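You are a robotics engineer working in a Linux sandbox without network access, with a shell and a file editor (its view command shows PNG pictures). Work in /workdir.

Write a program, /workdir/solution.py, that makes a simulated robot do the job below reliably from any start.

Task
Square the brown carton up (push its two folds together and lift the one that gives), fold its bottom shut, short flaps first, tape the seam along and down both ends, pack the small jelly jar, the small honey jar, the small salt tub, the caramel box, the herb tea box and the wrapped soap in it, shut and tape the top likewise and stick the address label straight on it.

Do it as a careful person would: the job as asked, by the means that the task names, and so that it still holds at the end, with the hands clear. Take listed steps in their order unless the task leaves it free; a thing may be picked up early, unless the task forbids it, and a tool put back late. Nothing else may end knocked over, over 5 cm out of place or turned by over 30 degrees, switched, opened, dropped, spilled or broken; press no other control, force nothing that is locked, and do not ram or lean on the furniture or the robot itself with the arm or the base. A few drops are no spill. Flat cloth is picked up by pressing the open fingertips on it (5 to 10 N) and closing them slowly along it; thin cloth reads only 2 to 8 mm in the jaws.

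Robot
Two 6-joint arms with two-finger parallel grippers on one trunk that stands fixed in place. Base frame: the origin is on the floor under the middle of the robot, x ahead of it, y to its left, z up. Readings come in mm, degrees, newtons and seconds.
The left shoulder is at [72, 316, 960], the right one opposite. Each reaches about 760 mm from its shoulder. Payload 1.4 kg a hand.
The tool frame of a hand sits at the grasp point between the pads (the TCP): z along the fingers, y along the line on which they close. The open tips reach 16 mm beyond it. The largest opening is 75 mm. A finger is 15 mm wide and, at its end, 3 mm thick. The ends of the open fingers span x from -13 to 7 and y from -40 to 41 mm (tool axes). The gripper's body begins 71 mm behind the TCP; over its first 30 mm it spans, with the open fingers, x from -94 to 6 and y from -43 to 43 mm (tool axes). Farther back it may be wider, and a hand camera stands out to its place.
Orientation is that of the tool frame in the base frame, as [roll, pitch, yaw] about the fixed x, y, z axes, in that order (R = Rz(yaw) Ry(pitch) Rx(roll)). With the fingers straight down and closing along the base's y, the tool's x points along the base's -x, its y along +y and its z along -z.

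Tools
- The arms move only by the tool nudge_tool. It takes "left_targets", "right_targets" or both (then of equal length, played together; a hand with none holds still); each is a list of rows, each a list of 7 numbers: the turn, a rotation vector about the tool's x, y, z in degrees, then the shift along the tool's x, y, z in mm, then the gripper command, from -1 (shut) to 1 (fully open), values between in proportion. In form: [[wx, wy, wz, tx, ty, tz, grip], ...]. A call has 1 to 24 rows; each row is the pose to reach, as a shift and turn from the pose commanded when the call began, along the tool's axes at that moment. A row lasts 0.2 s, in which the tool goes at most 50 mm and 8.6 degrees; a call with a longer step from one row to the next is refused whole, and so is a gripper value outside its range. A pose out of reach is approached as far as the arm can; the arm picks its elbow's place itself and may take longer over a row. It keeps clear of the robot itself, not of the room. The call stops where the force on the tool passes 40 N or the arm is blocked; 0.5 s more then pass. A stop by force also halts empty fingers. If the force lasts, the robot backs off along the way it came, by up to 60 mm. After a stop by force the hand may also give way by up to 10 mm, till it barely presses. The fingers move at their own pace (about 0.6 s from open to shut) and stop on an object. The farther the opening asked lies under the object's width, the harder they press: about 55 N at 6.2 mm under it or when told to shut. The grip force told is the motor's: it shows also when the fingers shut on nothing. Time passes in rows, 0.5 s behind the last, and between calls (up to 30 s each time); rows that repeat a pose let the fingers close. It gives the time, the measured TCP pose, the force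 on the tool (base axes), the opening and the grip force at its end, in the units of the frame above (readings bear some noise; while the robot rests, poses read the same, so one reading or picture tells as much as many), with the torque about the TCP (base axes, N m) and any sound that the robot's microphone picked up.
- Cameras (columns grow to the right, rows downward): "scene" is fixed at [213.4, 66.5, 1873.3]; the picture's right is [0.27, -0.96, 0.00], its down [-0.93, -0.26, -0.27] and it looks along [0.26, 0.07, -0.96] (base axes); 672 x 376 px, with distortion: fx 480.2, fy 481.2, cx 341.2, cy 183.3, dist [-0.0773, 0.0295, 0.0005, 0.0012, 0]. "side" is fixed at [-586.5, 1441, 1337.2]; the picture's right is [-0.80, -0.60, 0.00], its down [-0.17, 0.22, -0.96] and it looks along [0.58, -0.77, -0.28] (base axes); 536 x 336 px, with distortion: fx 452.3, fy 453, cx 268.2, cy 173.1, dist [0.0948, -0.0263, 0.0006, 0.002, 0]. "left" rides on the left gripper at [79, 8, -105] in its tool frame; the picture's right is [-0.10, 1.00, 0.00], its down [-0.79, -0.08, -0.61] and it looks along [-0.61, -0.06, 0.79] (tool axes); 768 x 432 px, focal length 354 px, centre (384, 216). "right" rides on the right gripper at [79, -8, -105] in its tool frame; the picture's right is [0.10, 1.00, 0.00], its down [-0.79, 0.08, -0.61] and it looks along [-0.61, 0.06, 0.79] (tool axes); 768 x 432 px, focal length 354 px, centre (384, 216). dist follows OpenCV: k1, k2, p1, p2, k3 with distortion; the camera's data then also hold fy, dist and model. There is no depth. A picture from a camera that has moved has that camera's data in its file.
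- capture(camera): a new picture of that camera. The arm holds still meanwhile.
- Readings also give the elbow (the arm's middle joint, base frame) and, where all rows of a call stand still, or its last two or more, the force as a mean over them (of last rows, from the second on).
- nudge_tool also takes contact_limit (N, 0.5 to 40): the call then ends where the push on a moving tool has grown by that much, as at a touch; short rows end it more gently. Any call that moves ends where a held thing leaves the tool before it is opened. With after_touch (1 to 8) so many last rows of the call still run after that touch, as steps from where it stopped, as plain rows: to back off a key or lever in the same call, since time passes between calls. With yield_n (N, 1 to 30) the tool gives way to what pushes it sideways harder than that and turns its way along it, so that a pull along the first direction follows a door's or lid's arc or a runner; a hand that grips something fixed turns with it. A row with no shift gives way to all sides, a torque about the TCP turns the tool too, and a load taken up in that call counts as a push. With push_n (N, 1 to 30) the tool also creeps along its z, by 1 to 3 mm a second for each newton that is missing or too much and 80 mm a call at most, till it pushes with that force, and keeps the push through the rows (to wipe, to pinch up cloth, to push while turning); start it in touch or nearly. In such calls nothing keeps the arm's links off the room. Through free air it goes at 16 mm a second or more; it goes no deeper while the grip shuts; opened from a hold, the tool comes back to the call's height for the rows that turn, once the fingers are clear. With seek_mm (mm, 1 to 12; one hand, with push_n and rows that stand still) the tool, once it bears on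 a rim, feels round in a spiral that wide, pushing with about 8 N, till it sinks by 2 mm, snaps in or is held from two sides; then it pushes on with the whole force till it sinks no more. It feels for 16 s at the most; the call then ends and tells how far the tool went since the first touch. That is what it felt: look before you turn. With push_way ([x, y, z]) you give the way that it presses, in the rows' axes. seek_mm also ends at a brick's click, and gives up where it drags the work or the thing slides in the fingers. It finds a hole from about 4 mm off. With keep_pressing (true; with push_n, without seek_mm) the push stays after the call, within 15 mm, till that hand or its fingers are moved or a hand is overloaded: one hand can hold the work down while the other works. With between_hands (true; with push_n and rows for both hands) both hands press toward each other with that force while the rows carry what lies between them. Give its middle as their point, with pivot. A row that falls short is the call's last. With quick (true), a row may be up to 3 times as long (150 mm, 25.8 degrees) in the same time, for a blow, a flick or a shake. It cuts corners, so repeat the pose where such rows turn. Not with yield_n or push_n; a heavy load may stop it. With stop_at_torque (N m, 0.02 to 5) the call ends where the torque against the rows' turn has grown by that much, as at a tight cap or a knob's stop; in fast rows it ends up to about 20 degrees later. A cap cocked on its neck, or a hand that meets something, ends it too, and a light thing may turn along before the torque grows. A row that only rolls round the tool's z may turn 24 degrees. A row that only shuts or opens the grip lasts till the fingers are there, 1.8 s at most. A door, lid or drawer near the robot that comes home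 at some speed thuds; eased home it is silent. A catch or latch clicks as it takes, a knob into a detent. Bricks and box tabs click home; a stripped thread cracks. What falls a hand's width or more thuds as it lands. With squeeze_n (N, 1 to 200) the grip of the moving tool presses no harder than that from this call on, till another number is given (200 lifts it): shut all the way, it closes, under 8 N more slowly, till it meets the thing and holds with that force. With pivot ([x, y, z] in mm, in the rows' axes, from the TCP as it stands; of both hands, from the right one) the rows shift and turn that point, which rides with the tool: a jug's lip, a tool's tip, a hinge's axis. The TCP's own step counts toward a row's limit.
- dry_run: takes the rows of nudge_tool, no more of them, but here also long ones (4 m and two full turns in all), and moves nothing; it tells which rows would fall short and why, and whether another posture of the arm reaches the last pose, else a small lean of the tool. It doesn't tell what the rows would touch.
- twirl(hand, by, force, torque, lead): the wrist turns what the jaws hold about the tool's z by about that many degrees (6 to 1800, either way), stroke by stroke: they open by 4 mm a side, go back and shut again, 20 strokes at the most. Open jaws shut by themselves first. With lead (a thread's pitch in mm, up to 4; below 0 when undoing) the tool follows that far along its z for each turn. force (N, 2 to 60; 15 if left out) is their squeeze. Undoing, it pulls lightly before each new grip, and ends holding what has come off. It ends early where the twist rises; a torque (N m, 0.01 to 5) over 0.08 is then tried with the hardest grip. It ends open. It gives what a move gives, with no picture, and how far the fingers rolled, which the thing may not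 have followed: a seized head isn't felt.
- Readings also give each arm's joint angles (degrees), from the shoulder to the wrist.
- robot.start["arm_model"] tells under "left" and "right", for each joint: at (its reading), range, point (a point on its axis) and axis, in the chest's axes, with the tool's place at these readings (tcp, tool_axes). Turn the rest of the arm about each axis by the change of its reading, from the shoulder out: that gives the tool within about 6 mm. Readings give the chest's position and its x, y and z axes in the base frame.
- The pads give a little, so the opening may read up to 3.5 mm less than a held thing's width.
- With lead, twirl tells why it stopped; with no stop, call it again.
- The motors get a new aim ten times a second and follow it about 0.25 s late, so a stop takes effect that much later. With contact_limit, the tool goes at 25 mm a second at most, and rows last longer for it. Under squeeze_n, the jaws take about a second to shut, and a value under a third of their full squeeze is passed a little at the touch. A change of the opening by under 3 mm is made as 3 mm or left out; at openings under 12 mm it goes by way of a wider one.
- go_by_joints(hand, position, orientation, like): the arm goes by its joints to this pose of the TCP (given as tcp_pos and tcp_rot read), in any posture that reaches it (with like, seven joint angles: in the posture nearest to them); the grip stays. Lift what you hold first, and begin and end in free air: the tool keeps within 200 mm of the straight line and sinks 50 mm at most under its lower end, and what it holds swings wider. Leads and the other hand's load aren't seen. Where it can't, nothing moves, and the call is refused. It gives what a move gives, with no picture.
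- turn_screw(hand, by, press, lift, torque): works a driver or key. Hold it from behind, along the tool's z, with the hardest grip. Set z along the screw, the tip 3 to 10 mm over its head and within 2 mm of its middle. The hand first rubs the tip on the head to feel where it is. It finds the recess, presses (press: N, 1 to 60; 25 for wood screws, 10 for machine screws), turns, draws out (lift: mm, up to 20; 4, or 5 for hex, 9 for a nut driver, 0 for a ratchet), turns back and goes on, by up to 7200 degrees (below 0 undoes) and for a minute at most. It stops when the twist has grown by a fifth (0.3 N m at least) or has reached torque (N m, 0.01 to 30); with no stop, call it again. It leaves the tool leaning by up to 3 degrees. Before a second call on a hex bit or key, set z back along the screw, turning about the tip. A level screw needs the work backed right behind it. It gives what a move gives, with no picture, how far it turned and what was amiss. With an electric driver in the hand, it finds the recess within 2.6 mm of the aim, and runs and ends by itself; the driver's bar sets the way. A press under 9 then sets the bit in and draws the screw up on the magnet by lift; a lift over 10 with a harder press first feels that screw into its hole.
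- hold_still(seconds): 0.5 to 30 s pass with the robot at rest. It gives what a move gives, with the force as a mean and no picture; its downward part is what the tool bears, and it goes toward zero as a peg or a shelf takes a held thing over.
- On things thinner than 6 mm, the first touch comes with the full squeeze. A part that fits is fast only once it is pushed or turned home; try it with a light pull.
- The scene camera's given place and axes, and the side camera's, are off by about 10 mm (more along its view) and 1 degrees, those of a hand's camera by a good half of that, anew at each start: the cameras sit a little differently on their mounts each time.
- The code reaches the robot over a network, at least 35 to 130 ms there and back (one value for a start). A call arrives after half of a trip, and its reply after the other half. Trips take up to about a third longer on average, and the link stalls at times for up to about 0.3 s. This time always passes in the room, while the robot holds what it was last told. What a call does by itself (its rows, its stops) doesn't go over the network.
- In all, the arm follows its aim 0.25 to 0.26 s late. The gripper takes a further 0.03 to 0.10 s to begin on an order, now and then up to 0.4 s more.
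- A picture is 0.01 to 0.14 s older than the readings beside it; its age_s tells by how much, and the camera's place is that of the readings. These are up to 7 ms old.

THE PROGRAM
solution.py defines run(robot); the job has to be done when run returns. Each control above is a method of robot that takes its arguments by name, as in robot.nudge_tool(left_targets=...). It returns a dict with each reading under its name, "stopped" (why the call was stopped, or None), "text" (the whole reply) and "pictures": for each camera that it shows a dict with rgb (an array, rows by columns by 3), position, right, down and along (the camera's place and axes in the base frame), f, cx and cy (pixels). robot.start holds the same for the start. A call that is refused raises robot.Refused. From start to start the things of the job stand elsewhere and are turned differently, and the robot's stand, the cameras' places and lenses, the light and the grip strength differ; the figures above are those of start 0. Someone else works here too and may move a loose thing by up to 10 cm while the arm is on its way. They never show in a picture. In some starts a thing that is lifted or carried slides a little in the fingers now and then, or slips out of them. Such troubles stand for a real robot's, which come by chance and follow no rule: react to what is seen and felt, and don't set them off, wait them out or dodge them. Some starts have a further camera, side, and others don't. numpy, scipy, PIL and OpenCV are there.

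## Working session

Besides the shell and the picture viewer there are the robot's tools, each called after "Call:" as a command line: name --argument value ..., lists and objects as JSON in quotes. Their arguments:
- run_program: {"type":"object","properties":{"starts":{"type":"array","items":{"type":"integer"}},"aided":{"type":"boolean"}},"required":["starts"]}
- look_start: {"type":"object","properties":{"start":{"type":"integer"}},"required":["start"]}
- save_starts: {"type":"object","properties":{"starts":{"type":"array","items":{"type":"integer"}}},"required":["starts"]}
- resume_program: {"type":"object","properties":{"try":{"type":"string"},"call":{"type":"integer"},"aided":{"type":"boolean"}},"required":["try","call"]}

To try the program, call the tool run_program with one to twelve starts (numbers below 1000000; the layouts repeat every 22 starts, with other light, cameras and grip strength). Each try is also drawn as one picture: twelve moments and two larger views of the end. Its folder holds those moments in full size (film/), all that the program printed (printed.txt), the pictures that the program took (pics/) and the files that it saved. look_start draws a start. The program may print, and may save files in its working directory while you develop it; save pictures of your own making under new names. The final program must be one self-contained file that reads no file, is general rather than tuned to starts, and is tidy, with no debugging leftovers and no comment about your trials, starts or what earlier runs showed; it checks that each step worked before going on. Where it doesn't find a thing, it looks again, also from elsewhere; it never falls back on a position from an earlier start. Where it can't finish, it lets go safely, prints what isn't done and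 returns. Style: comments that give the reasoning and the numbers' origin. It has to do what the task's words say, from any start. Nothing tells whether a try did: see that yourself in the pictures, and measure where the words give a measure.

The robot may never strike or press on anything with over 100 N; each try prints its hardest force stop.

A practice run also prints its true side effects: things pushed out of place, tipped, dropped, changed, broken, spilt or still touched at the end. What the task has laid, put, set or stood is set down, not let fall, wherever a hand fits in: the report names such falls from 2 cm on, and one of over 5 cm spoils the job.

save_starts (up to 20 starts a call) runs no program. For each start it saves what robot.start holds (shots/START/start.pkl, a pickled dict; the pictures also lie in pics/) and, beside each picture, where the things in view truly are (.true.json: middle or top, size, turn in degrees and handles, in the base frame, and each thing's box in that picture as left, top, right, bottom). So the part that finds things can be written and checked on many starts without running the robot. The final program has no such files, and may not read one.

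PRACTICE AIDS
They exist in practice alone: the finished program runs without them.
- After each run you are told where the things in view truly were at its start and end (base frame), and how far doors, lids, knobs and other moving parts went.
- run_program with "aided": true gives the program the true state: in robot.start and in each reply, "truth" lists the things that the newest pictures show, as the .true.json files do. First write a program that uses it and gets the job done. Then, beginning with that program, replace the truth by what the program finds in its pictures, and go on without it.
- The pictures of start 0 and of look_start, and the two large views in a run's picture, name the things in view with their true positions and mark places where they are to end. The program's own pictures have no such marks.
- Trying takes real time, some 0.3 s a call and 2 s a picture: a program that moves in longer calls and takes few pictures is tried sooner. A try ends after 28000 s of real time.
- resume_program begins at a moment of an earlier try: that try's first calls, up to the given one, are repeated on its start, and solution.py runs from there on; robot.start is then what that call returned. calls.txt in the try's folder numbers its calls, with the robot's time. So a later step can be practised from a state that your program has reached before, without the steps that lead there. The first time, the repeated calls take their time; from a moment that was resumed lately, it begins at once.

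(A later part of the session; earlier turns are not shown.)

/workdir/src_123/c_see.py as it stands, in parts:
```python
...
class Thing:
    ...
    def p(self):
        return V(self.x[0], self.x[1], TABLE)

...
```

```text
truly, at the start (base frame, mm): brown carton middle [485.0, 225.0, 722.0], turned -90.0 degrees; small jelly jar middle [508.0, 632.0, 751.0], turned -177.0 degrees; brown carton inside top [440.0, 225.0, 798.0], turned -90.0 degrees; small honey jar middle [442.0, 427.0, 751.0], turned -118.0 degrees; small salt tub middle [437.0, 659.0, 750.0], turned 89.0 degrees; caramel box middle [340.0, -223.0, 750.0], turned -92.0 degrees; herb tea box middle [360.0, -93.0, 752.0], turned -134.0 degrees; wrapped soap middle [357.0, -330.0, 737.0], turned -131.0 degrees; address label middle [555.0, 485.0, 795.0], turned -90.0 degrees; brown carton back bottom flap middle [396.0, 75.0, 731.0], turned to 0.0 degrees (shut 90.0, open 0.0); brown carton right bottom flap middle [400.0, 40.0, 724.0], turned to -0.0 degrees (shut 90.0, open 0.0); brown carton back wall middle [485.0, 75.0, 731.0], turned to 178.0 degrees (shut 90.0, open 0.0); brown carton front bottom flap middle [396.0, 225.0, 722.0], turned to 0.0 degrees (shut 90.0, open 0.0); brown carton left bottom flap middle [400.0, 260.0, 728.0], turned to 0.0 degrees (shut 90.0, open 0.0); brown carton left wall middle [485.0, 260.0, 728.0], turned to 2.0 degrees (shut 90.0, open 0.0); label feeder middle [581.0, 485.0, 757.0], turned -90.0 degrees
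truly, at the end (base frame, mm): brown carton middle [427.0, -72.0, 772.0], turned 145.0 degrees; small jelly jar middle [554.0, -14.0, 758.0], turned 3.0 degrees; brown carton inside top [471.0, -9.0, 728.0], turned 145.0 degrees; small honey jar middle [443.0, 65.0, 758.0], turned 157.0 degrees; small salt tub middle [499.0, 32.0, 753.0], turned -167.0 degrees; caramel box middle [398.0, -1.0, 757.0], turned -33.0 degrees; herb tea box middle [501.0, -77.0, 759.0], turned -127.0 degrees; wrapped soap middle [450.0, -34.0, 740.0], turned 143.0 degrees; address label middle [490.0, 20.0, 825.0], turned -124.0 degrees; brown carton right wall middle [378.0, 56.0, 772.0], turned to 88.6 degrees (shut 90.0, open 0.0); brown carton right top flap middle [410.0, 34.0, 819.0], turned to 90.0 degrees (shut 90.0, open 0.0); brown carton front top flap middle [449.0, -41.0, 823.0], turned to 90.3 degrees (shut 90.0, open 0.0); brown carton back top flap middle [490.0, 24.0, 823.0], turned to 90.3 degrees (shut 90.0, open 0.0); brown carton right bottom flap middle [410.0, 34.0, 725.0], turned to 89.7 degrees (shut 90.0, open 0.0); brown carton left top flap middle [530.0, -51.0, 819.0], turned to 90.0 degrees (shut 90.0, open 0.0); label feeder middle [581.0, 485.0, 757.0], turned -90.0 degrees
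truly, parts that move: brown carton back bottom flap turns from 90 (shut) to 0 (open) degrees: 0 at the start, -1.5 to 90.3 on the way, 90 at the end; brown carton right bottom flap turns from 90 (shut) to 0 (open) degrees: -0 at the start, -0 to 116.6 on the way, 89.7 at the end; brown carton back wall turns from 90 (shut) to 0 (open) degrees: 178 at the start, 45 to 178 on the way, 91.4 at the end; brown carton front bottom flap turns from 90 (shut) to 0 (open) degrees: 0 at the start, -1.4 to 90.3 on the way, 90 at the end; brown carton left bottom flap turns from 90 (shut) to 0 (open) degrees: 0 at the start, -5.5 to 108.2 on the way, 89.7 at the end; brown carton left wall turns from 90 (shut) to 0 (open) degrees: 2 at the start, 2 to 135 on the way, 88.6 at the end; brown carton left top flap turns from 90 (shut) to 0 (open) degrees: 0 at the start, 0 to 106.2 on the way, 90 at the end; brown carton front top flap turns from 90 (shut) to 0 (open) degrees: 0 at the start, -2.1 to 90.3 on the way, 90.3 at the end

start 143: the program ran to its end; ended at 1049 s after 768 calls; force stops 0; side effects: none; picture: runs/123_start143/film.png
truly, at the start (base frame, mm): brown carton middle [553.0, 82.0, 722.0], turned -100.0 degrees; small jelly jar middle [503.0, 304.0, 751.0], turned -26.0 degrees; brown carton inside top [509.0, 89.0, 798.0], turned -100.0 degrees; small honey jar middle [534.0, 448.0, 751.0], turned -176.0 degrees; small salt tub middle [443.0, 480.0, 750.0], turned 1.0 degrees; caramel box middle [431.0, -258.0, 750.0], turned 178.0 degrees; herb tea box middle [385.0, -334.0, 752.0], turned 78.0 degrees; wrapped soap middle [442.0, -435.0, 737.0], turned 12.0 degrees; address label middle [657.0, 318.0, 795.0], turned -59.0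 degrees; brown carton back bottom flap middle [439.0, -51.0, 731.0], turned to 0.0 degrees (shut 90.0, open 0.0); brown carton right bottom flap middle [437.0, -86.0, 724.0], turned to -0.0 degrees (shut 90.0, open 0.0); brown carton back wall middle [527.0, -66.0, 731.0], turned to 178.0 degrees (shut 90.0, open 0.0); brown carton front bottom flap middle [465.0, 97.0, 722.0], turned to 0.0 degrees (shut 90.0, open 0.0); brown carton left bottom flap middle [475.0, 131.0, 728.0], turned to 0.0 degrees (shut 90.0, open 0.0)
truly, at the end (base frame, mm): brown carton middle [458.0, -114.0, 772.0], turned 147.0 degrees; small jelly jar middle [588.0, -64.0, 758.0], turned 127.0 degrees; brown carton inside top [500.0, -50.0, 728.0], turned 147.0 degrees; small honey jar middle [472.0, 13.0, 758.0], turned 158.0 degrees; small salt tub middle [533.0, -16.0, 755.0], turned -75.0 degrees; caramel box middle [425.0, -48.0, 757.0], turned -123.0 degrees; herb tea box middle [535.0, -115.0, 759.0], turned 144.0 degrees; wrapped soap middle [484.0, -73.0, 740.0], turned -33.0 degrees; address label middle [519.0, -18.0, 825.0], turned -124.0 degrees; brown carton front top flap middle [479.0, -82.0, 823.0], turned to 90.3 degrees (shut 90.0, open 0.0); brown carton right top flap middle [438.0, -8.0, 819.0], turned to 90.0 degrees (shut 90.0, open 0.0); brown carton right wall middle [405.0, 12.0, 772.0], turned to 88.8 degrees (shut 90.0, open 0.0); brown carton left top flap middle [560.0, -90.0, 819.0], turned to 90.0 degrees (shut 90.0, open 0.0); brown carton front bottom flap middle [479.0, -82.0, 722.0], turned to 90.0 degrees (shut 90.0, open 0.0)
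truly, parts that move: brown carton back bottom flap turns from 90 (shut) to 0 (open) degrees: 0 at the start, -1.3 to 90.3 on the way, 90 at the end; brown carton right bottom flap turns from 90 (shut) to 0 (open) degrees: -0 at the start, -0 to 116 on the way, 89.7 at the end; brown carton back wall turns from 90 (shut) to 0 (open) degrees: 178 at the start, 45 to 178 on the way, 91.2 at the end; brown carton front bottom flap turns from 90 (shut) to 0 (open) degrees: 0 at the start, 0 to 90.3 on the way, 90 at the end; brown carton left bottom flap turns from 90 (shut) to 0 (open) degrees: 0 at the start, -4.1 to 136.7 on the way, 89.7 at the end; brown carton right wall turns from 90 (shut) to 0 (open) degrees: 2 at the start, 2 to 135 on the way, 88.8 at the end; brown carton back top flap turns from 90 (shut) to 0 (open) degrees: 0 at the start, -2.7 to 90.3 on the way, 90.3 at the end; brown carton right top flap turns from 90 (shut) to 0 (open) degrees: -0 at the start, -0 to 104.5 on the way, 90 at the end

start 144: the program ran to its end; ended at 1175 s after 841 calls; force stops 0; side effects: none; picture: runs/123_start144/film.png
truly, at the start (base frame, mm): brown carton middle [344.0, 114.0, 722.0], turned -86.0 degrees; small jelly jar middle [409.0, 344.0, 751.0], turned 69.0 degrees; brown carton inside top [300.0, 112.0, 798.0], turned -86.0 degrees; small honey jar middle [318.0, 343.0, 751.0], turned -179.0 degrees; small salt tub middle [325.0, 498.0, 750.0], turned -127.0 degrees; caramel box middle [338.0, -197.0, 750.0], turned 148.0 degrees; herb tea box middle [325.0, -322.0, 752.0], turned 38.0 degrees; wrapped soap middle [316.0, -418.0, 737.0], turned 86.0 degrees; address label middle [634.0, 353.0, 795.0], turned -98.0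 degrees; brown carton back bottom flap middle [265.0, -41.0, 731.0], turned to 0.0 degrees (shut 90.0, open 0.0); brown carton back wall middle [354.0, -35.0, 731.0], turned to 178.0 degrees (shut 90.0, open 0.0); brown carton back top flap middle [442.0, -30.0, 731.0], turned to 0.0 degrees (shut 90.0, open 0.0); brown carton right top flap middle [441.0, -65.0, 724.0], turned to -0.0 degrees (shut 90.0, open 0.0); brown carton front bottom flap middle [256.0, 109.0, 722.0], turned to 0.0 degrees (shut 90.0, open 0.0); brown carton left bottom flap middle [257.0, 144.0, 728.0], turned to 0.0 degrees (shut 90.0, open 0.0); brown carton left wall middle [342.0, 149.0, 728.0], turned to 2.0 degrees (shut 90.0, open 0.0)
truly, at the end (base frame, mm): brown carton middle [458.0, -120.0, 772.0], turned 147.0 degrees; small jelly jar middle [593.0, -61.0, 758.0], turned -66.0 degrees; brown carton inside top [501.0, -56.0, 728.0], turned 147.0 degrees; small honey jar middle [469.0, 23.0, 758.0], turned 99.0 degrees; small salt tub middle [529.0, -17.0, 753.0], turned 123.0 degrees; caramel box middle [424.0, -50.0, 757.0], turned -122.0 degrees; herb tea box middle [526.0, -125.0, 759.0], turned 57.0 degrees; wrapped soap middle [487.0, -75.0, 740.0], turned 55.0 degrees; address label middle [522.0, -25.0, 825.0], turned -123.0 degrees; brown carton front top flap middle [480.0, -88.0, 823.0], turned to 90.3 degrees (shut 90.0, open 0.0); brown carton right top flap middle [438.0, -13.0, 819.0], turned to 90.0 degrees (shut 90.0, open 0.0); red tape gun middle [557.0, -336.0, 749.0], turned 39.0 degrees; brown carton right wall middle [406.0, 7.0, 772.0], turned to 88.7 degrees (shut 90.0, open 0.0); brown carton left top flap middle [561.0, -96.0, 819.0], turned to 90.0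 degrees (shut 90.0, open 0.0); brown carton front bottom flap middle [480.0, -88.0, 722.0], turned to 90.0 degrees (shut 90.0, open 0.0)
truly, parts that move: brown carton back bottom flap turns from 90 (shut) to 0 (open) degrees: 0 at the start, -1.1 to 90.3 on the way, 90 at the end; brown carton back wall turns from 90 (shut) to 0 (open) degrees: 178 at the start, 45 to 178 on the way, 91.3 at the end; brown carton back top flap turns from 90 (shut) to 0 (open) degrees: 0 at the start, -2.1 to 90.3 on the way, 90.3 at the end; brown carton right top flap turns from 90 (shut) to 0 (open) degrees: -0 at the start, -1.5 to 101.2 on the way, 90 at the end; brown carton front bottom flap turns from 90 (shut) to 0 (open) degrees: 0 at the start, -1.5 to 90.3 on the way, 90 at the end; brown carton left bottom flap turns from 90 (shut) to 0 (open) degrees: 0 at the start, -4.6 to 119.2 on the way, 89.7 at the end; brown carton left wall turns from 90 (shut) to 0 (open) degrees: 2 at the start, 2 to 135 on the way, 88.7 at the end; brown carton left top flap turns from 90 (shut) to 0 (open) degrees: 0 at the start, 0 to 105.5 on the way, 90 at the end
```

```bash
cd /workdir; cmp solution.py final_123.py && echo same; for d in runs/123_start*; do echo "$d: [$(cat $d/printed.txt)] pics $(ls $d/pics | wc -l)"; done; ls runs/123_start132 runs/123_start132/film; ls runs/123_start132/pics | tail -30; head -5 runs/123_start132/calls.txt
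```

```text
same
runs/123_start132: [] pics 366
runs/123_start133: [] pics 340
runs/123_start134: [] pics 334
runs/123_start135: [] pics 440
runs/123_start136: [] pics 362
runs/123_start137: [] pics 424
runs/123_start138: [] pics 362
runs/123_start139: [] pics 384
runs/123_start140: [] pics 328
runs/123_start142: [] pics 364
runs/123_start143: [] pics 332
runs/123_start144: [] pics 402
runs/123_start132:
calls.txt
film
film.png
pics
printed.txt
solution.py

runs/123_start132/film:
00_0s.png
01_111s.png
02_275s.png
03_469s.png
04_534s.png
05_698s.png
06_828s.png
07_876s.png
08_1010s.png
09_1027s.png
10_1103s.png
11_1127s.png
815_right.json
815_right.png
816_scene.json
816_scene.png
817_right.json
817_right.png
821_scene.json
821_scene.png
822_left.json
822_left.png
823_right.json
823_right.png
840_scene.json
840_scene.png
841_left.json
841_left.png
842_right.json
842_right.png
843_scene.json
843_scene.png
844_right.json
844_right.png
846_scene.json
846_scene.png
847_right.json
847_right.png
856_scene.json
856_scene.png
857_right.json
857_right.png
1 1.8 s nudge_tool
2 1.9 s capture
3 2.0 s capture
4 2.2 s capture
5 4.1 s nudge_tool
```

View /workdir/runs/123_start132/film.png

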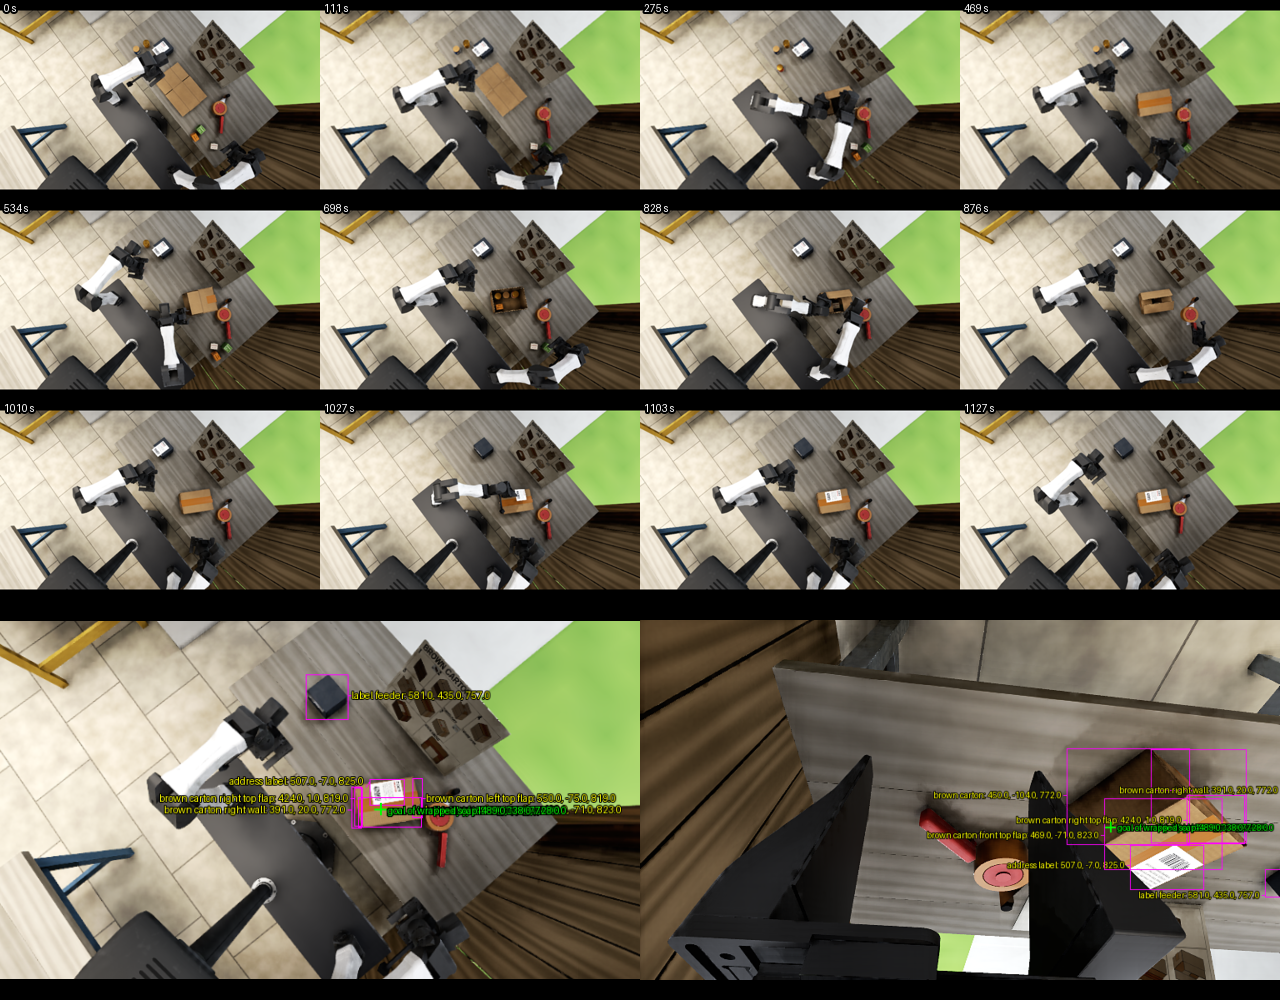

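```bash
cd /workdir && cat src/i_tape.py
```

```text
# =====================================================================================
# Taping. The gun's axes: u from the handle to the roller, v toward the blade, w up as it lies.
# =====================================================================================
# The hand takes the handle from above with its camera toward the roller, leaning 20 degrees to clear the roll.
GUN_GRIP, GUN_GRIP_AT = frame(V(sind(20), 0, -cosd(20)), -Y), V(45, 0, -6)
ROLLER = V(235, -33, 0)
ROLLER_IN_HAND = (ROLLER - GUN_GRIP_AT) @ GUN_GRIP


def gun_axes(a, angle):
    """The gun upright, to be drawn along -a, with its handle `angle` over the level."""
    u, v = a * cosd(angle) - Z * sind(angle), a * sind(angle) + Z * cosd(angle)
    return np.c_[u, v, np.cross(u, v)]


def gun_hand(carton, along, over, angle):
    """The hand's pose with the roller's middle so far along the seam and so high over the top."""
    a = toward(carton.x[2])
    R = gun_axes(a, angle) @ GUN_GRIP
    return carton.top + a * along + Z * over - R @ ROLLER_IN_HAND, R


def gun_grip(x, grip=(GUN_GRIP_AT, GUN_GRIP)):
    """The hand's pose on the gun as it lies at x."""
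    return local(x, grip[0] + Z * Gun.AXIS), rot(Z, x[2]) @ grip[1]


def seize_gun(bot, grip):
    R, gun = bot.right, bot.gun
    for margin in (45, 60, 75, 0):
        p, A = gun_grip(gun.x, grip)
        bot.go(R, p + Z * 90, R.reaching(A, p + Z * 90), 1)
        if follow(bot, gun, None, R) > 20:
            continue
        p, A = gun_grip(gun.x, grip)
        if R.reach(p, A)[1] < -3:
            return False
        bot.play({R: R.plan([(p + Z * 35, A), (p + Z * 12,), (p,)], step=20)})
        if R.pose()[0][2] < p[2] + 8:
            bot.play({R: R.plan([(None, None, -1)], rows=6)}, squeeze_n=200)
            if 18 < R.gap < 28:
                balls = V(*[(u, 0, 0, 15) for u in (-50, -25, 0, 25, 50)], *[(*V(133, 25, 0) + c, 28) for c in ring(30, 0, 6)],
                          (235, -33, -16, 14), (235, -33, 16, 14), (195, -15, 0, 26), (90, -20, -24, 18), (140, -28, -24, 14))
                R.held = np.c_[(balls[:, :3] - grip[0]) @ grip[1], balls[:, 3]]
                R.load = 4.3, (V(105, 10, 0) - grip[0]) @ grip[1]
                bot.move(R, p + Z * 45, step=15)
                if R.gap > 18:
                    bot.things.remove(gun)
                    bot.gun_home, R.lost_at = gun.x.copy() if bot.gun_home is None else bot.gun_home, None
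                    return True
                R.load = R.held = None
        bot.play({R: R.plan([(None, None, 1), (p + Z * 45,)])})
        clear_for(bot, R, [(p, A)], margin)  # the hand may have stood on goods that are nearer than they seemed
    raise Failed('the tape gun could not be picked up')


def lay_gun(bot, x, grip):
    R, (p, A) = bot.right, gun_grip(x, grip)
    if R.gap > 15 and norm(R.aim[0] - p) > 150:
        bot.go(R, p + Z * 100, R.reaching(A, p + Z * 100))
    if R.gap > 15:
        bot.play({R: R.plan([(p + Z * 40, A), (p + Z * 15,), (p + Z * 2,)], step=20)})
    if R.gap < 15:
        return find_lost(bot, R, bot.gun)
    R.load = R.held = None
    bot.gun.x = x
    bot.things.append(bot.gun)
    bot.move(R, p, rows=2)
    bot.move(R, grip=1)
    bot.play({R: R.plan([(p + Z * 40,), (p + Z * 90, R.reaching(A, p + Z * 90))], step=25)})


def rate_gun(bot, xs, grip):
    """The merit of these places of the gun for a grip: the hand's room and reach."""
    ps, As = (V(*part) for part in zip(*[gun_grip(x, grip) for x in xs]))
    return bot.rate(bot.right, ps[:, None] + V(0 * Z, 45 * Z), As[:, None], 75, bot.obstacles(bot.gun), room=10)


def shift_gun(bot, goal):
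    """Moves the gun to this place. Grips with the camera over the handle's end are of no use for taping, but reach farther.

    So does a hand that is canted about the handle, which it takes higher up to keep the lower finger off the table.
    The gun then rolls into line with the fingers, and is laid down without the cant.
    """
    def choice(at, A, cant):
        first, last = [(at + Z * 0.55 * abs(cant), rot(X, angle) @ A) for angle in (cant, 0)]
        return min(rate_gun(bot, [bot.gun.x], first)[0], rate_gun(bot, [goal], last)[0]) + 0.1 * at[0] - 1.2 * abs(cant), first, last

    grips = [(V(u, 0, -6), frame(V(sind(lean), 0, -cosd(lean)), Y)) for u in (42, 20, 0) for lean in (20, 30, 40)]
    _, first, last = max((choice(*grip, cant) for grip in grips + [(GUN_GRIP_AT, GUN_GRIP)] for cant in (0, -12, 12, -22, 22)),
                         key=lambda found: found[0])
    LOG('shift', bot.gun.x, goal, first[0], first[1][:, 2])  #D
    clear_for(bot, bot.right, [gun_grip(bot.gun.x, first), gun_grip(goal, last)])
    if seize_gun(bot, first):
        lay_gun(bot, goal, last)


def gun_rim(x):
    return local(x, np.r_[grid((-55, 0, 55), (-12, 12), [30]), ring(55, 30) + V(133, 22, 0), grid([245], (-45, 0), [30])])


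def make_gun_handy(bot):
    """Moves the gun if it crowds the carton's places, or if the taping grip on it is beyond the arm's reach or the wrist's roll."""
    gun, zone = bot.gun, [block(local(x, 0 * X), (125, 95, 99), rot(Z, x[2])) for x in bot.places.values()]
    for _ in range(5):
        p, A = gun_grip(gun.x)
        if distance(gun_rim(gun.x), zone).min() > 10 and min(bot.right.reach(p + Z * rise, A)[1] for rise in (0, 45)) > 2:
            return
        home = gun.x if bot.gun_home is None else bot.gun_home
        xs = home + grid(np.arange(-140, 61, 10), np.arange(-165, 61, 15), np.arange(-15, 46, 5))
        rims = V(*map(gun_rim, xs))
        room = np.minimum(distance(rims, bot.obstacles(gun)).min(1), distance(rims, zone).min(1) - 15)
        merit = np.minimum(rate_gun(bot, xs, (GUN_GRIP_AT, GUN_GRIP)), 17) * 3 + 2 * np.minimum(room, 15) \
            - 0.05 * norm((xs - home) * V(1, 1, 3))
        goal = xs[merit.argmax()]
        if norm(gun_rim(goal) - gun_rim(gun.x)).max() < 9:  # there is no better place
            return
        shift_gun(bot, goal)


def return_gun(bot):
    """Sees that the gun lies where it was first taken from, well within 5 cm and 30 degrees. The parcel makes way."""
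    if bot.gun_home is None:
        return
    gun, carton, home, ends = bot.gun, bot.carton, Gun(bot.gun_home), V((0, 0, 0), (120, 0, 0))
    for _ in range(7):
        watch(bot, bot.right)
        follow(bot, gun, None, bot.right)
        if norm(local(gun.x, ends) - local(home.x, ends)).max() < 25:
            return
        if min(distance(corners(part), home.blocks()).min() for part in carton.blocks()) > 12 \
                and distance(gun_rim(home.x), carton.blocks()).min() > 12:
            shift_gun(bot, home.x)
        elif carton.state == 'upright' and carton.taped:
            xs = carton.x[:3] + grid(np.arange(-105, 31, 15), np.arange(0, 181, 15), [0])
            room = rate_room(xs, rim(114, 79, 30), home.blocks() + bot.obstacles(carton, gun)[1:], 45)
            shift_parcel(bot, xs[(room - 0.1 * norm(xs - carton.x[:3]) - np.maximum(0, bot.edge + 140 - xs[:, 0])).argmax()])
    raise Failed('the tape gun could not be put back')


def take_gun(bot):
    for _ in range(3):
        make_gun_handy(bot)
        clear_for(bot, bot.right, [gun_grip(bot.gun.x)])
        if seize_gun(bot, (GUN_GRIP_AT, GUN_GRIP)):
            return lift(bot, bot.right, height=60)
    raise Failed('the tape gun is out of reach')


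def put_gun(bot):
    lay_gun(bot, bot.gun.x, (GUN_GRIP_AT, GUN_GRIP))


def beside_gun(bot, spots, Rs, gap, force, strokes):
    """Of all these places for the left fingertips and tool axes, the pair that leaves the gun most room.

    strokes: the gun's poses with their pushes. The controller minds the arms as commanded, that is, bent by their pushes.
    """
    L, R = bot.arms
    a = toward(bot.carton.x[2])
    qs = [R.reach(*gun_hand(bot.carton, *pose))[0] for pose, _ in strokes]
    bent = [arm_balls(1, q + R.deflection(q, (a * push[0] + Z * push[1], ROLLER_IN_HAND)), 24) for q, (_, push) in zip(qs, strokes)]
    spots, Rs = np.repeat(spots, len(Rs), 0), np.tile(Rs, (len(spots), 1, 1))
    merit = bot.rate(L, (spots - Rs @ TIP)[:, None] + V(0 * Z, 40 * Z), Rs[:, None], gap, bot.obstacles(bot.carton),
                     other=[np.concatenate(part) for part in zip(*map(R.balls, qs))])
    merit += -20 * Rs[:, 2, 2] - 6 * np.arange(len(spots)) / len(spots)

    def apart(i):
        q = L.reach(spots[i] - Rs[i] @ TIP, Rs[i])[0]
        middles, radii = arm_balls(-1, q + L.deflection(q, (-force * Z, TIP)), gap)
        return min((norm(middles[:, None] - m) - radii[:, None] - r).min() for m, r in bent)

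    best = max(merit.argsort()[-60:], key=lambda i: merit[i] + min(apart(i), 45))
    LOG('beside', merit[best], apart(best), spots[best], Rs[best][:, 2])  #D
    return spots[best], Rs[best]


def hold_shut(bot):
    """The left fingertips press one long flap each down, near the near end, and come together as the flaps sink."""
    L, carton = bot.left, bot.carton
    az = carton.x[2]
    Rs = V(*[frame(toward(az + skew) * sind(lean) - Z * cosd(lean), toward(az + skew + 90))
             for skew in (0, -15, 15, -30) for lean in (20, 30, 40, 50)])
    spot, A = beside_gun(bot, carton.top - toward(az) * V([60], [75]), Rs, 50, 20,
                         (((END - 16, 12, 80), (0, -11)), ((45, 12, 85), (0, -11))))
    bot.go(L, spot + Z * 70, A, 1, point=TIP)
    bot.play({L: L.plan([(spot + Z * height, None, opening(gap), -Z * force) for height, gap, force in
                         ((40, 75, 2), (28, 72, 7), (18, 65, 10), (10, 55, 13), (3, 48, 16), (0, 44, 20))], TIP, rows=2)})
    carton.expect(left=90, right=90, far=90, near=90)
    if L.at(TIP)[2] > spot[2] + 10:
        raise Failed('the long flaps do not lie flat')


def roller(bot):
    """Where the roller's middle is: along the seam, to its left, and over the top."""
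    return (bot.right.at(ROLLER_IN_HAND) - bot.carton.top) @ rot(Z, bot.carton.x[2])


def swing(bot, *poses):
    """Takes the roller through free air by way of these poses: along the seam, over the top, the handle's angle."""
    L, R = bot.arms
    if R.gap < 15:
        R.load = R.held = None
        raise Failed('the tape gun slipped out')
    plans = {R: R.plan([(p + A @ ROLLER_IN_HAND, A, None, 0 * X) for pose in poses for p, A in [gun_hand(bot.carton, *pose)]],
                       ROLLER_IN_HAND, step=15)}
    bot.play({**plans, L: L.plan([(None, None, None, Z * L.pushing[2])], TIP, rows=2)})
    if R.adrift:
        bot.anchor(R)


def guide(bot, pose, push):
    """Takes the roller to a pose with a push (along the seam, up). Tells how far it is off."""
    L, R, a = bot.left, bot.right, toward(bot.carton.x[2])
    p, A = gun_hand(bot.carton, *pose)

    def answer(force):  # the left hand takes most of the level push, which would tip the carton
        return L.plan([(None, None, None, Z * L.pushing[2] - 0.7 * force * LEVEL)], TIP, rows=2)

    bot.creep(R, [(p + A @ ROLLER_IN_HAND, A, None, a * push[0] + Z * push[1])], ROLLER_IN_HAND,
              answer if L.pushing[2] < -5 else None, most=np.hypot(norm(push), 4.5), rows=2, rolling=True, slack=4)
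    if R.adrift:  # a stop also ends the left hand's hold
        swing(bot, pose - 25 * push / (norm(push) + 1e-6))
        raise Failed('the tape gun was blocked')
    return norm(roller(bot) - V(pose[0], 0, pose[1]))


def roll(bot, path, push, cut=0):
    """Lands the roller on a face, presses it along a path of poses and lifts it off. Tells how much deeper the face lay.

    On so soft an arm one newton throws the roller 15 mm, so it touches before it pushes, and rounds no edge while it does.
    With `cut`, the handle is tilted on by so much at the end, which sets the blade on the tape.
    """
    path, inward, full, bot.heard = V(*path), np.r_[unit(V(*push)), 0], norm(V(*push)), ''
    poses = [pose for old, new in zip(path, path[1:]) for pose in
             np.linspace(old, new, 2 + int(norm((new - old) * V(1, 1, 2)) / 21))[1:]]
    poses += [path[-1] + Z * cut * share for share in (0.5, 1) if cut]

    def depth():
        return (roller(bot)[::2] - path[0, :2]) @ inward[:2]

    for strength, skip in ((1, 0), (1.15, 7), (1.3, 14)):  # a roller that lands on an edge doesn't roll
        first = path[0] + (path[1] - path[0]) * skip / norm((path[1] - path[0])[:2])
        guide(bot, first - inward * 14, 0 * X)
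        for deeper, force in ((6, 0.3), (6, 0.3), (5, 0.5), (0, 0.2 * full), (0, 0.55 * full)):
            guide(bot, first + inward * (depth() + deeper), inward * force)
        for pose in [first] + poses:
            for _ in range(3):  # where it lags, the push along its way grows; where it sinks, it has left the face
                face = np.clip(depth(), -25, 20)
                error = guide(bot, pose + inward * face, inward * full * strength)
                if error < 11 or depth() > 22:
                    break
            if error > 22 or depth() > 22:
                break
        rolled = (error <= 22 and depth() <= 22 or pose is poses[-1]) and 'rip' in bot.heard
        if rolled and not cut:  # the face is felt best under a light touch, which bends nothing
            guide(bot, pose + inward * face, inward * 0.5)
            face = np.clip(depth(), -14, 14)
        swing(bot, pose + inward * face, pose + inward * (min(face, 0) - 10))
        if rolled:
            return face
        swing(bot, pose - inward * 25, path[0] - inward * 25)
    raise Failed('the tape did not take')


def brace(bot):
    """The left hand presses on the top, clear of the gun, so that the carton stands the push on its near wall."""
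    L, carton = bot.left, bot.carton
    _, a, n, _ = carton.placed(carton.x)
    Rs = V(*[leaning(tilt, carton.x[2] + az, carton.x[2] + camera) for tilt in (20, 30, 40) for az in (-80, -60, -40, -20, 0)
             for camera in range(90, 271, 30)])
    spot, A = beside_gun(bot, carton.top + grid((0, 10), (20, 0, 40), [0]) @ V(n, a, Z), Rs, 0, 18,
                         (((-END, -16, 38), (0, 0)), ((-END, -16, 38), (10, 0)), ((-END, DOWN, 60), (0, 0))))
    bot.go(L, spot + Z * 35, A, -1, point=TIP)
    bot.play({L: L.plan([(spot, None, None, -2 * Z), (None, None, None, -18 * Z)], TIP, rows=3)})


END = LONG / 2 + CARD + 12  # the roller's middle when it bears on an end wall
DOWN = -58  # the tape is to go 50 mm down each end


def tape(bot):
    """Draws one strip up the far wall, along the seam and down the near wall, and cuts it there.

    Tape comes off the roll, with a rip, only where the roller presses: with 11 N on the springy flaps, 8 N on a wall.
    It is drawn round an edge if the roller skips no more than about 45 mm there.
    """
    L, R, carton = bot.left, bot.right, bot.carton
    hold_shut(bot)
    bot.go(R, *gun_hand(carton, END + 20, 25, 65))
    swing(bot, (END + 18, -30, 80), (END + 18, DOWN, 96))
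    carton.x[:2] -= toward(carton.x[2])[:2] * roll(bot, ((END, DOWN, 96), (END, -10, 90)), (-8, 0))
    gt(bot)  #D
    swing(bot, (END + 8, 20, 86), (END - 12, 28, 84))
    sunk = Y * roll(bot, ((92, 12, 82), (56, 12, 82)), (0, -11))
    lift(bot, L, height=50)
    rest(bot, L)
    sunk += Y * roll(bot, V((58, 12, 78), (0, 12, 65), (-50, 12, 52), (-99, 12, 45)) - sunk, (0, -11))
    gt(bot)  #D
    swing(bot, *V((-END + 4, 23, 42), (-END - 14, 14, 40), (-END - 14, -13, 38)) - sunk)
    brace(bot)
    roll(bot, V((-END, -13, 38), (-END, DOWN, 38)) - sunk, (9, 0), cut=22)
    gt(bot)  #D
    swing(bot, (-END - 32, DOWN + 10, 52))


def warmth(warm, green, bright):
    return np.clip(warm, 0, 1)


def peek(bot):
    """A picture of the far wall, which faces away from all cameras but one that the right hand holds out."""
    R, carton = bot.right, bot.carton
    _, a, n, _ = carton.placed(carton.x)
    Rs = V(*[tool(ahead, aside, spin) for ahead in (10, 25, 40) for aside in (0, 20, 40) for spin in (60, 80, 100)])
    ps = carton.top + grid((130, 170, 210), (-190, -150, -110), (40, 90)) @ V(a, n, Z)
    ps, Rs = np.repeat(ps, len(Rs), 0), np.tile(Rs, (len(ps), 1, 1))
    sight = unit(carton.top + a * LONG / 2 - Z * 30 - ps - Rs @ V(79, -8, -105))
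    # The fingers hide the lower half of the picture, so the wall is to lie near this ray, which is in its upper half.
    aim = np.degrees(np.arccos((sight * (Rs @ unit(V(-0.42, 0, 0.91)))).sum(1)))
    best = (bot.rate(R, ps[:, None], Rs[:, None], 75, bot.obstacles(), 25, False) - 60 * sight @ a - np.maximum(aim - 10, 0)).argmax()
    bot.go(R, ps[best], Rs[best], 1)
    return bot.look(R)


def bare(bot):
    """The number of places on the seam and on the end walls that show no tape.

    Tape is at least 0.1 warmer than the card beside it, in any light. Half of that will do, in any one view.
    """
    carton, views = bot.carton, [peek(bot)]
    watch(bot, *bot.arms)
    follow(bot, carton, None, *bot.arms)
    views += [bot.look(camera) for camera in (None, *bot.arms)]
    turn, count = rot(Z, carton.x[2]), 0
    places = [(X * along, Z) for along in range(-90, 91, 20)]
    places += [(X * end * (LONG / 2 + CARD) - Z * 32, X * end) for end in (1, -1)]
    log = []  #D
    for place, normal in places:
        points, contrasts = carton.top + (place + grid([0], np.arange(-60, 61, 4), [0])) @ turn.T, []
        for view in views:
            values, seen = view.sample(view.map(warmth), points)
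            if (seen[:19].all() or seen[12:].all()) and unit(view.eye - points[15]) @ turn @ normal > 0.15:
                contrasts.append((np.median(values[12:19]) - np.percentile(values[seen], 20)) / FULL)
        count += max(contrasts, default=1) < 0.05
        log.append(int(100 * max(contrasts, default=-1)))  #D
    LOG('   tape', *log)  #D
    return count


def seal(bot, place):
    """Tapes the folded flaps, with another strip if the first has left gaps."""
    L, R = bot.arms
    for _ in range(3):
        if not bot.carton.taped:
            check_fold(bot)
        shove(bot, place)
        take_gun(bot)
        follow(bot, bot.carton, None, L)
        with suppress(Failed):  # what has come of it is judged by the pictures
            tape(bot)
        lift(bot, L, height=50)
        rest(bot, L)
        put_gun(bot)
        x, state = bot.carton.x, bot.carton.state
        recognise(bot, Carton(np.r_[x[:3], [90] * 5], state, taped=True), Carton(np.r_[x[:4], 88, 88, 51, 51], state))
        if not bare(bot):
            bot.carton.x[3:], bot.carton.taped = 90, True
            return
    raise Failed('the tape does not cover the seam and its ends')
```

```bash
cd /workdir && python3 - <<'E'
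import glob,os,re
for d in sorted(glob.glob('runs/123_start*')):
    ps=sorted((int(os.path.basename(f).split('_')[0]),os.path.basename(f).split('_')[1][:-4]) for f in glob.glob(d+'/pics/*.png'))
    trip=[ps[i][0] for i in range(len(ps)-2) if [p[1] for p in ps[i:i+3]]==['scene','left','right'] and ps[i+2][0]-ps[i][0]==2]
    print(d,trip)
print(' '.join(f'{n}{c[0]}' for n,c in sorted((int(os.path.basename(f).split('_')[0]),os.path.basename(f).split('_')[1][:-4]) for f in glob.glob('runs/123_start132/pics/*.png'))))
E
cat runs/123_start132/pics/857_right.json; tail -5 runs/123_start132/calls.txt; grep -v -E "s (nudge_tool|capture)$" runs/123_start137/calls.txt | head -30; cat mont.py
```

```text
runs/123_start132 [55, 87, 108, 113, 149, 154, 183, 200, 252, 262, 364, 370, 373, 378, 383, 408, 426, 435, 462, 486, 574, 606, 622, 671, 765, 771, 774, 785, 810, 813, 821, 840]
runs/123_start133 [55, 84, 105, 110, 146, 151, 180, 197, 249, 348, 354, 357, 367, 372, 395, 413, 422, 428, 450, 472, 559, 592, 608, 657, 748, 754, 757, 767, 792, 795]
runs/123_start134 [55, 94, 115, 120, 155, 160, 189, 206, 258, 268, 367, 373, 376, 387, 392, 415, 433, 442, 464, 486, 575, 607, 623, 672, 765, 771, 774, 784, 809, 812]
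runs/123_start135 [42, 82, 104, 109, 145, 150, 179, 200, 218, 225, 242, 293, 303, 312, 321, 330, 339, 348, 357, 366, 375, 384, 485, 491, 494, 503, 512, 521, 530, 539, 548, 557, 562, 584, 602, 612, 642, 664, 751, 783, 799, 848, 942, 948, 951, 961, 986, 989]
runs/123_start136 [42, 59, 82, 88, 125, 136, 141, 170, 191, 243, 256, 268, 277, 287, 299, 396, 402, 405, 410, 433, 451, 468, 491, 513, 610, 642, 658, 707, 717, 811, 817, 820, 830, 855, 858]
runs/123_start137 [55, 72, 94, 99, 118, 123, 159, 169, 174, 203, 220, 272, 285, 296, 395, 402, 405, 415, 424, 433, 442, 451, 460, 469, 478, 487, 496, 501, 523, 547, 556, 578, 600, 687, 743, 760, 809, 822, 914, 920, 923, 933, 958, 961]
runs/123_start138 [55, 84, 105, 110, 146, 151, 180, 197, 249, 258, 358, 364, 367, 377, 382, 405, 423, 445, 467, 489, 575, 608, 624, 673, 768, 774, 777, 787, 812, 815]
runs/123_start139 [55, 91, 112, 117, 152, 157, 186, 203, 255, 266, 365, 371, 374, 384, 482, 488, 491, 496, 518, 541, 550, 583, 605, 691, 722, 738, 787, 881, 887, 890, 900, 925, 928]
runs/123_start140 [55, 94, 115, 120, 155, 160, 189, 206, 258, 360, 366, 369, 379, 384, 407, 425, 434, 456, 478, 565, 598, 614, 663, 760, 767, 770, 780, 805, 808]
runs/123_start142 [55, 83, 104, 109, 145, 150, 179, 196, 248, 258, 357, 363, 366, 371, 394, 417, 426, 436, 459, 484, 581, 613, 629, 678, 770, 776, 779, 790, 815, 818, 825, 844]
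runs/123_start143 [55, 73, 95, 100, 136, 141, 170, 187, 239, 337, 343, 346, 358, 363, 386, 404, 414, 437, 459, 545, 577, 593, 642, 738, 744, 747, 757, 782, 785]
runs/123_start144 [55, 72, 94, 99, 135, 145, 155, 160, 189, 206, 258, 282, 287, 293, 296, 299, 398, 404, 407, 418, 423, 445, 468, 477, 499, 521, 609, 647, 663, 712, 807, 814, 817, 827, 852, 855]
0l 0r 0s 0s 2l 3r 4s 6l 7r 9l 10r 13l 14r 16l 17r 20r 22l 23r 26l 28l 29r 32l 33r 35l 36r 40s 41r 55s 56l 57r 59r 70r 71s 72l 74r 87s 88l 89r 108s 109l 110r 113s 114l 115r 149s 150l 151r 154s 155l 156r 166s 167r 183s 184l 185r 200s 201l 202r 217s 218r 237s 238l 252s 253l 254r 262s 263l 264r 266s 267r 272s 273l 364s 365l 366r 368r 370s 371l 372r 373s 374l 375r 378s 379l 380r 383s 384l 385r 408s 409l 410r 413s 414r 415l 426s 427l 428r 430l 435s 436l 437r 454l 462s 463l 464r 479l 486s 487l 488r 504r 509s 510r 511l 526r 527s 528l 533s 534r 535l 550r 555s 556r 557l 574s 575l 576r 587s 588r 590s 591r 606s 607l 608r 622s 623l 624r 638s 639r 657s 658l 671s 672l 673r 675s 676r 681s 682l 765s 766l 767r 769r 771s 772l 773r 774s 775l 776r 779s 780l 785s 786l 787r 788s 810s 811l 812r 813s 814l 815r 816s 817r 821s 822l 823r 840s 841l 842r 843s 844r 846s 847r 856s 857r
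{"position": [233.1, -332.7, 1062.5], "right": [-0.8092, 0.5867, -0.0337], "down": [0.2549, 0.4023, 0.8793], "along": [0.5294, 0.7029, -0.4751], "f": 353.9, "cx": 384.0, "cy": 216.0, "age_s": 0.019}818 1121.7 s nudge_tool
819 1121.8 s capture
820 1121.9 s capture
821 1124.4 s nudge_tool
822 1126.8 s nudge_tool
34 62.2 s go_by_joints
45 77.3 s go_by_joints
99 143.7 s go_by_joints
101 146.8 s go_by_joints
134 204.4 s hold_still
353 470.4 s go_by_joints
367 500.4 s go_by_joints
505 700.3 s go_by_joints
694 947.8 s go_by_joints
716 968.0 s go_by_joints
import sys,cv2,numpy as np
def mont(files,out,cols=3,scale=1.0,labels=None):
    ims=[cv2.imread(f) if isinstance(f,str) else f for f in files]
    h=max(i.shape[0] for i in ims); w=max(i.shape[1] for i in ims)
    rows=(len(ims)+cols-1)//cols
    M=np.zeros((rows*h,cols*w,3),np.uint8)
    for k,i in enumerate(ims):
        i=i.copy()
        t=labels[k] if labels else (files[k][-32:] if isinstance(files[k],str) else str(k))
        cv2.putText(i,t,(4,14),0,0.5,(0,0,0),3);cv2.putText(i,t,(4,14),0,0.5,(0,255,255),1)
        M[k//cols*h:k//cols*h+i.shape[0],k%cols*w:k%cols*w+i.shape[1]]=i
    if scale!=1: M=cv2.resize(M,None,fx=scale,fy=scale,interpolation=cv2.INTER_AREA if scale<1 else cv2.INTER_CUBIC)
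    cv2.imwrite(out,M)
if __name__=='__main__':
    mont(sys.argv[4:],sys.argv[1],int(sys.argv[2]),float(sys.argv[3]))
```

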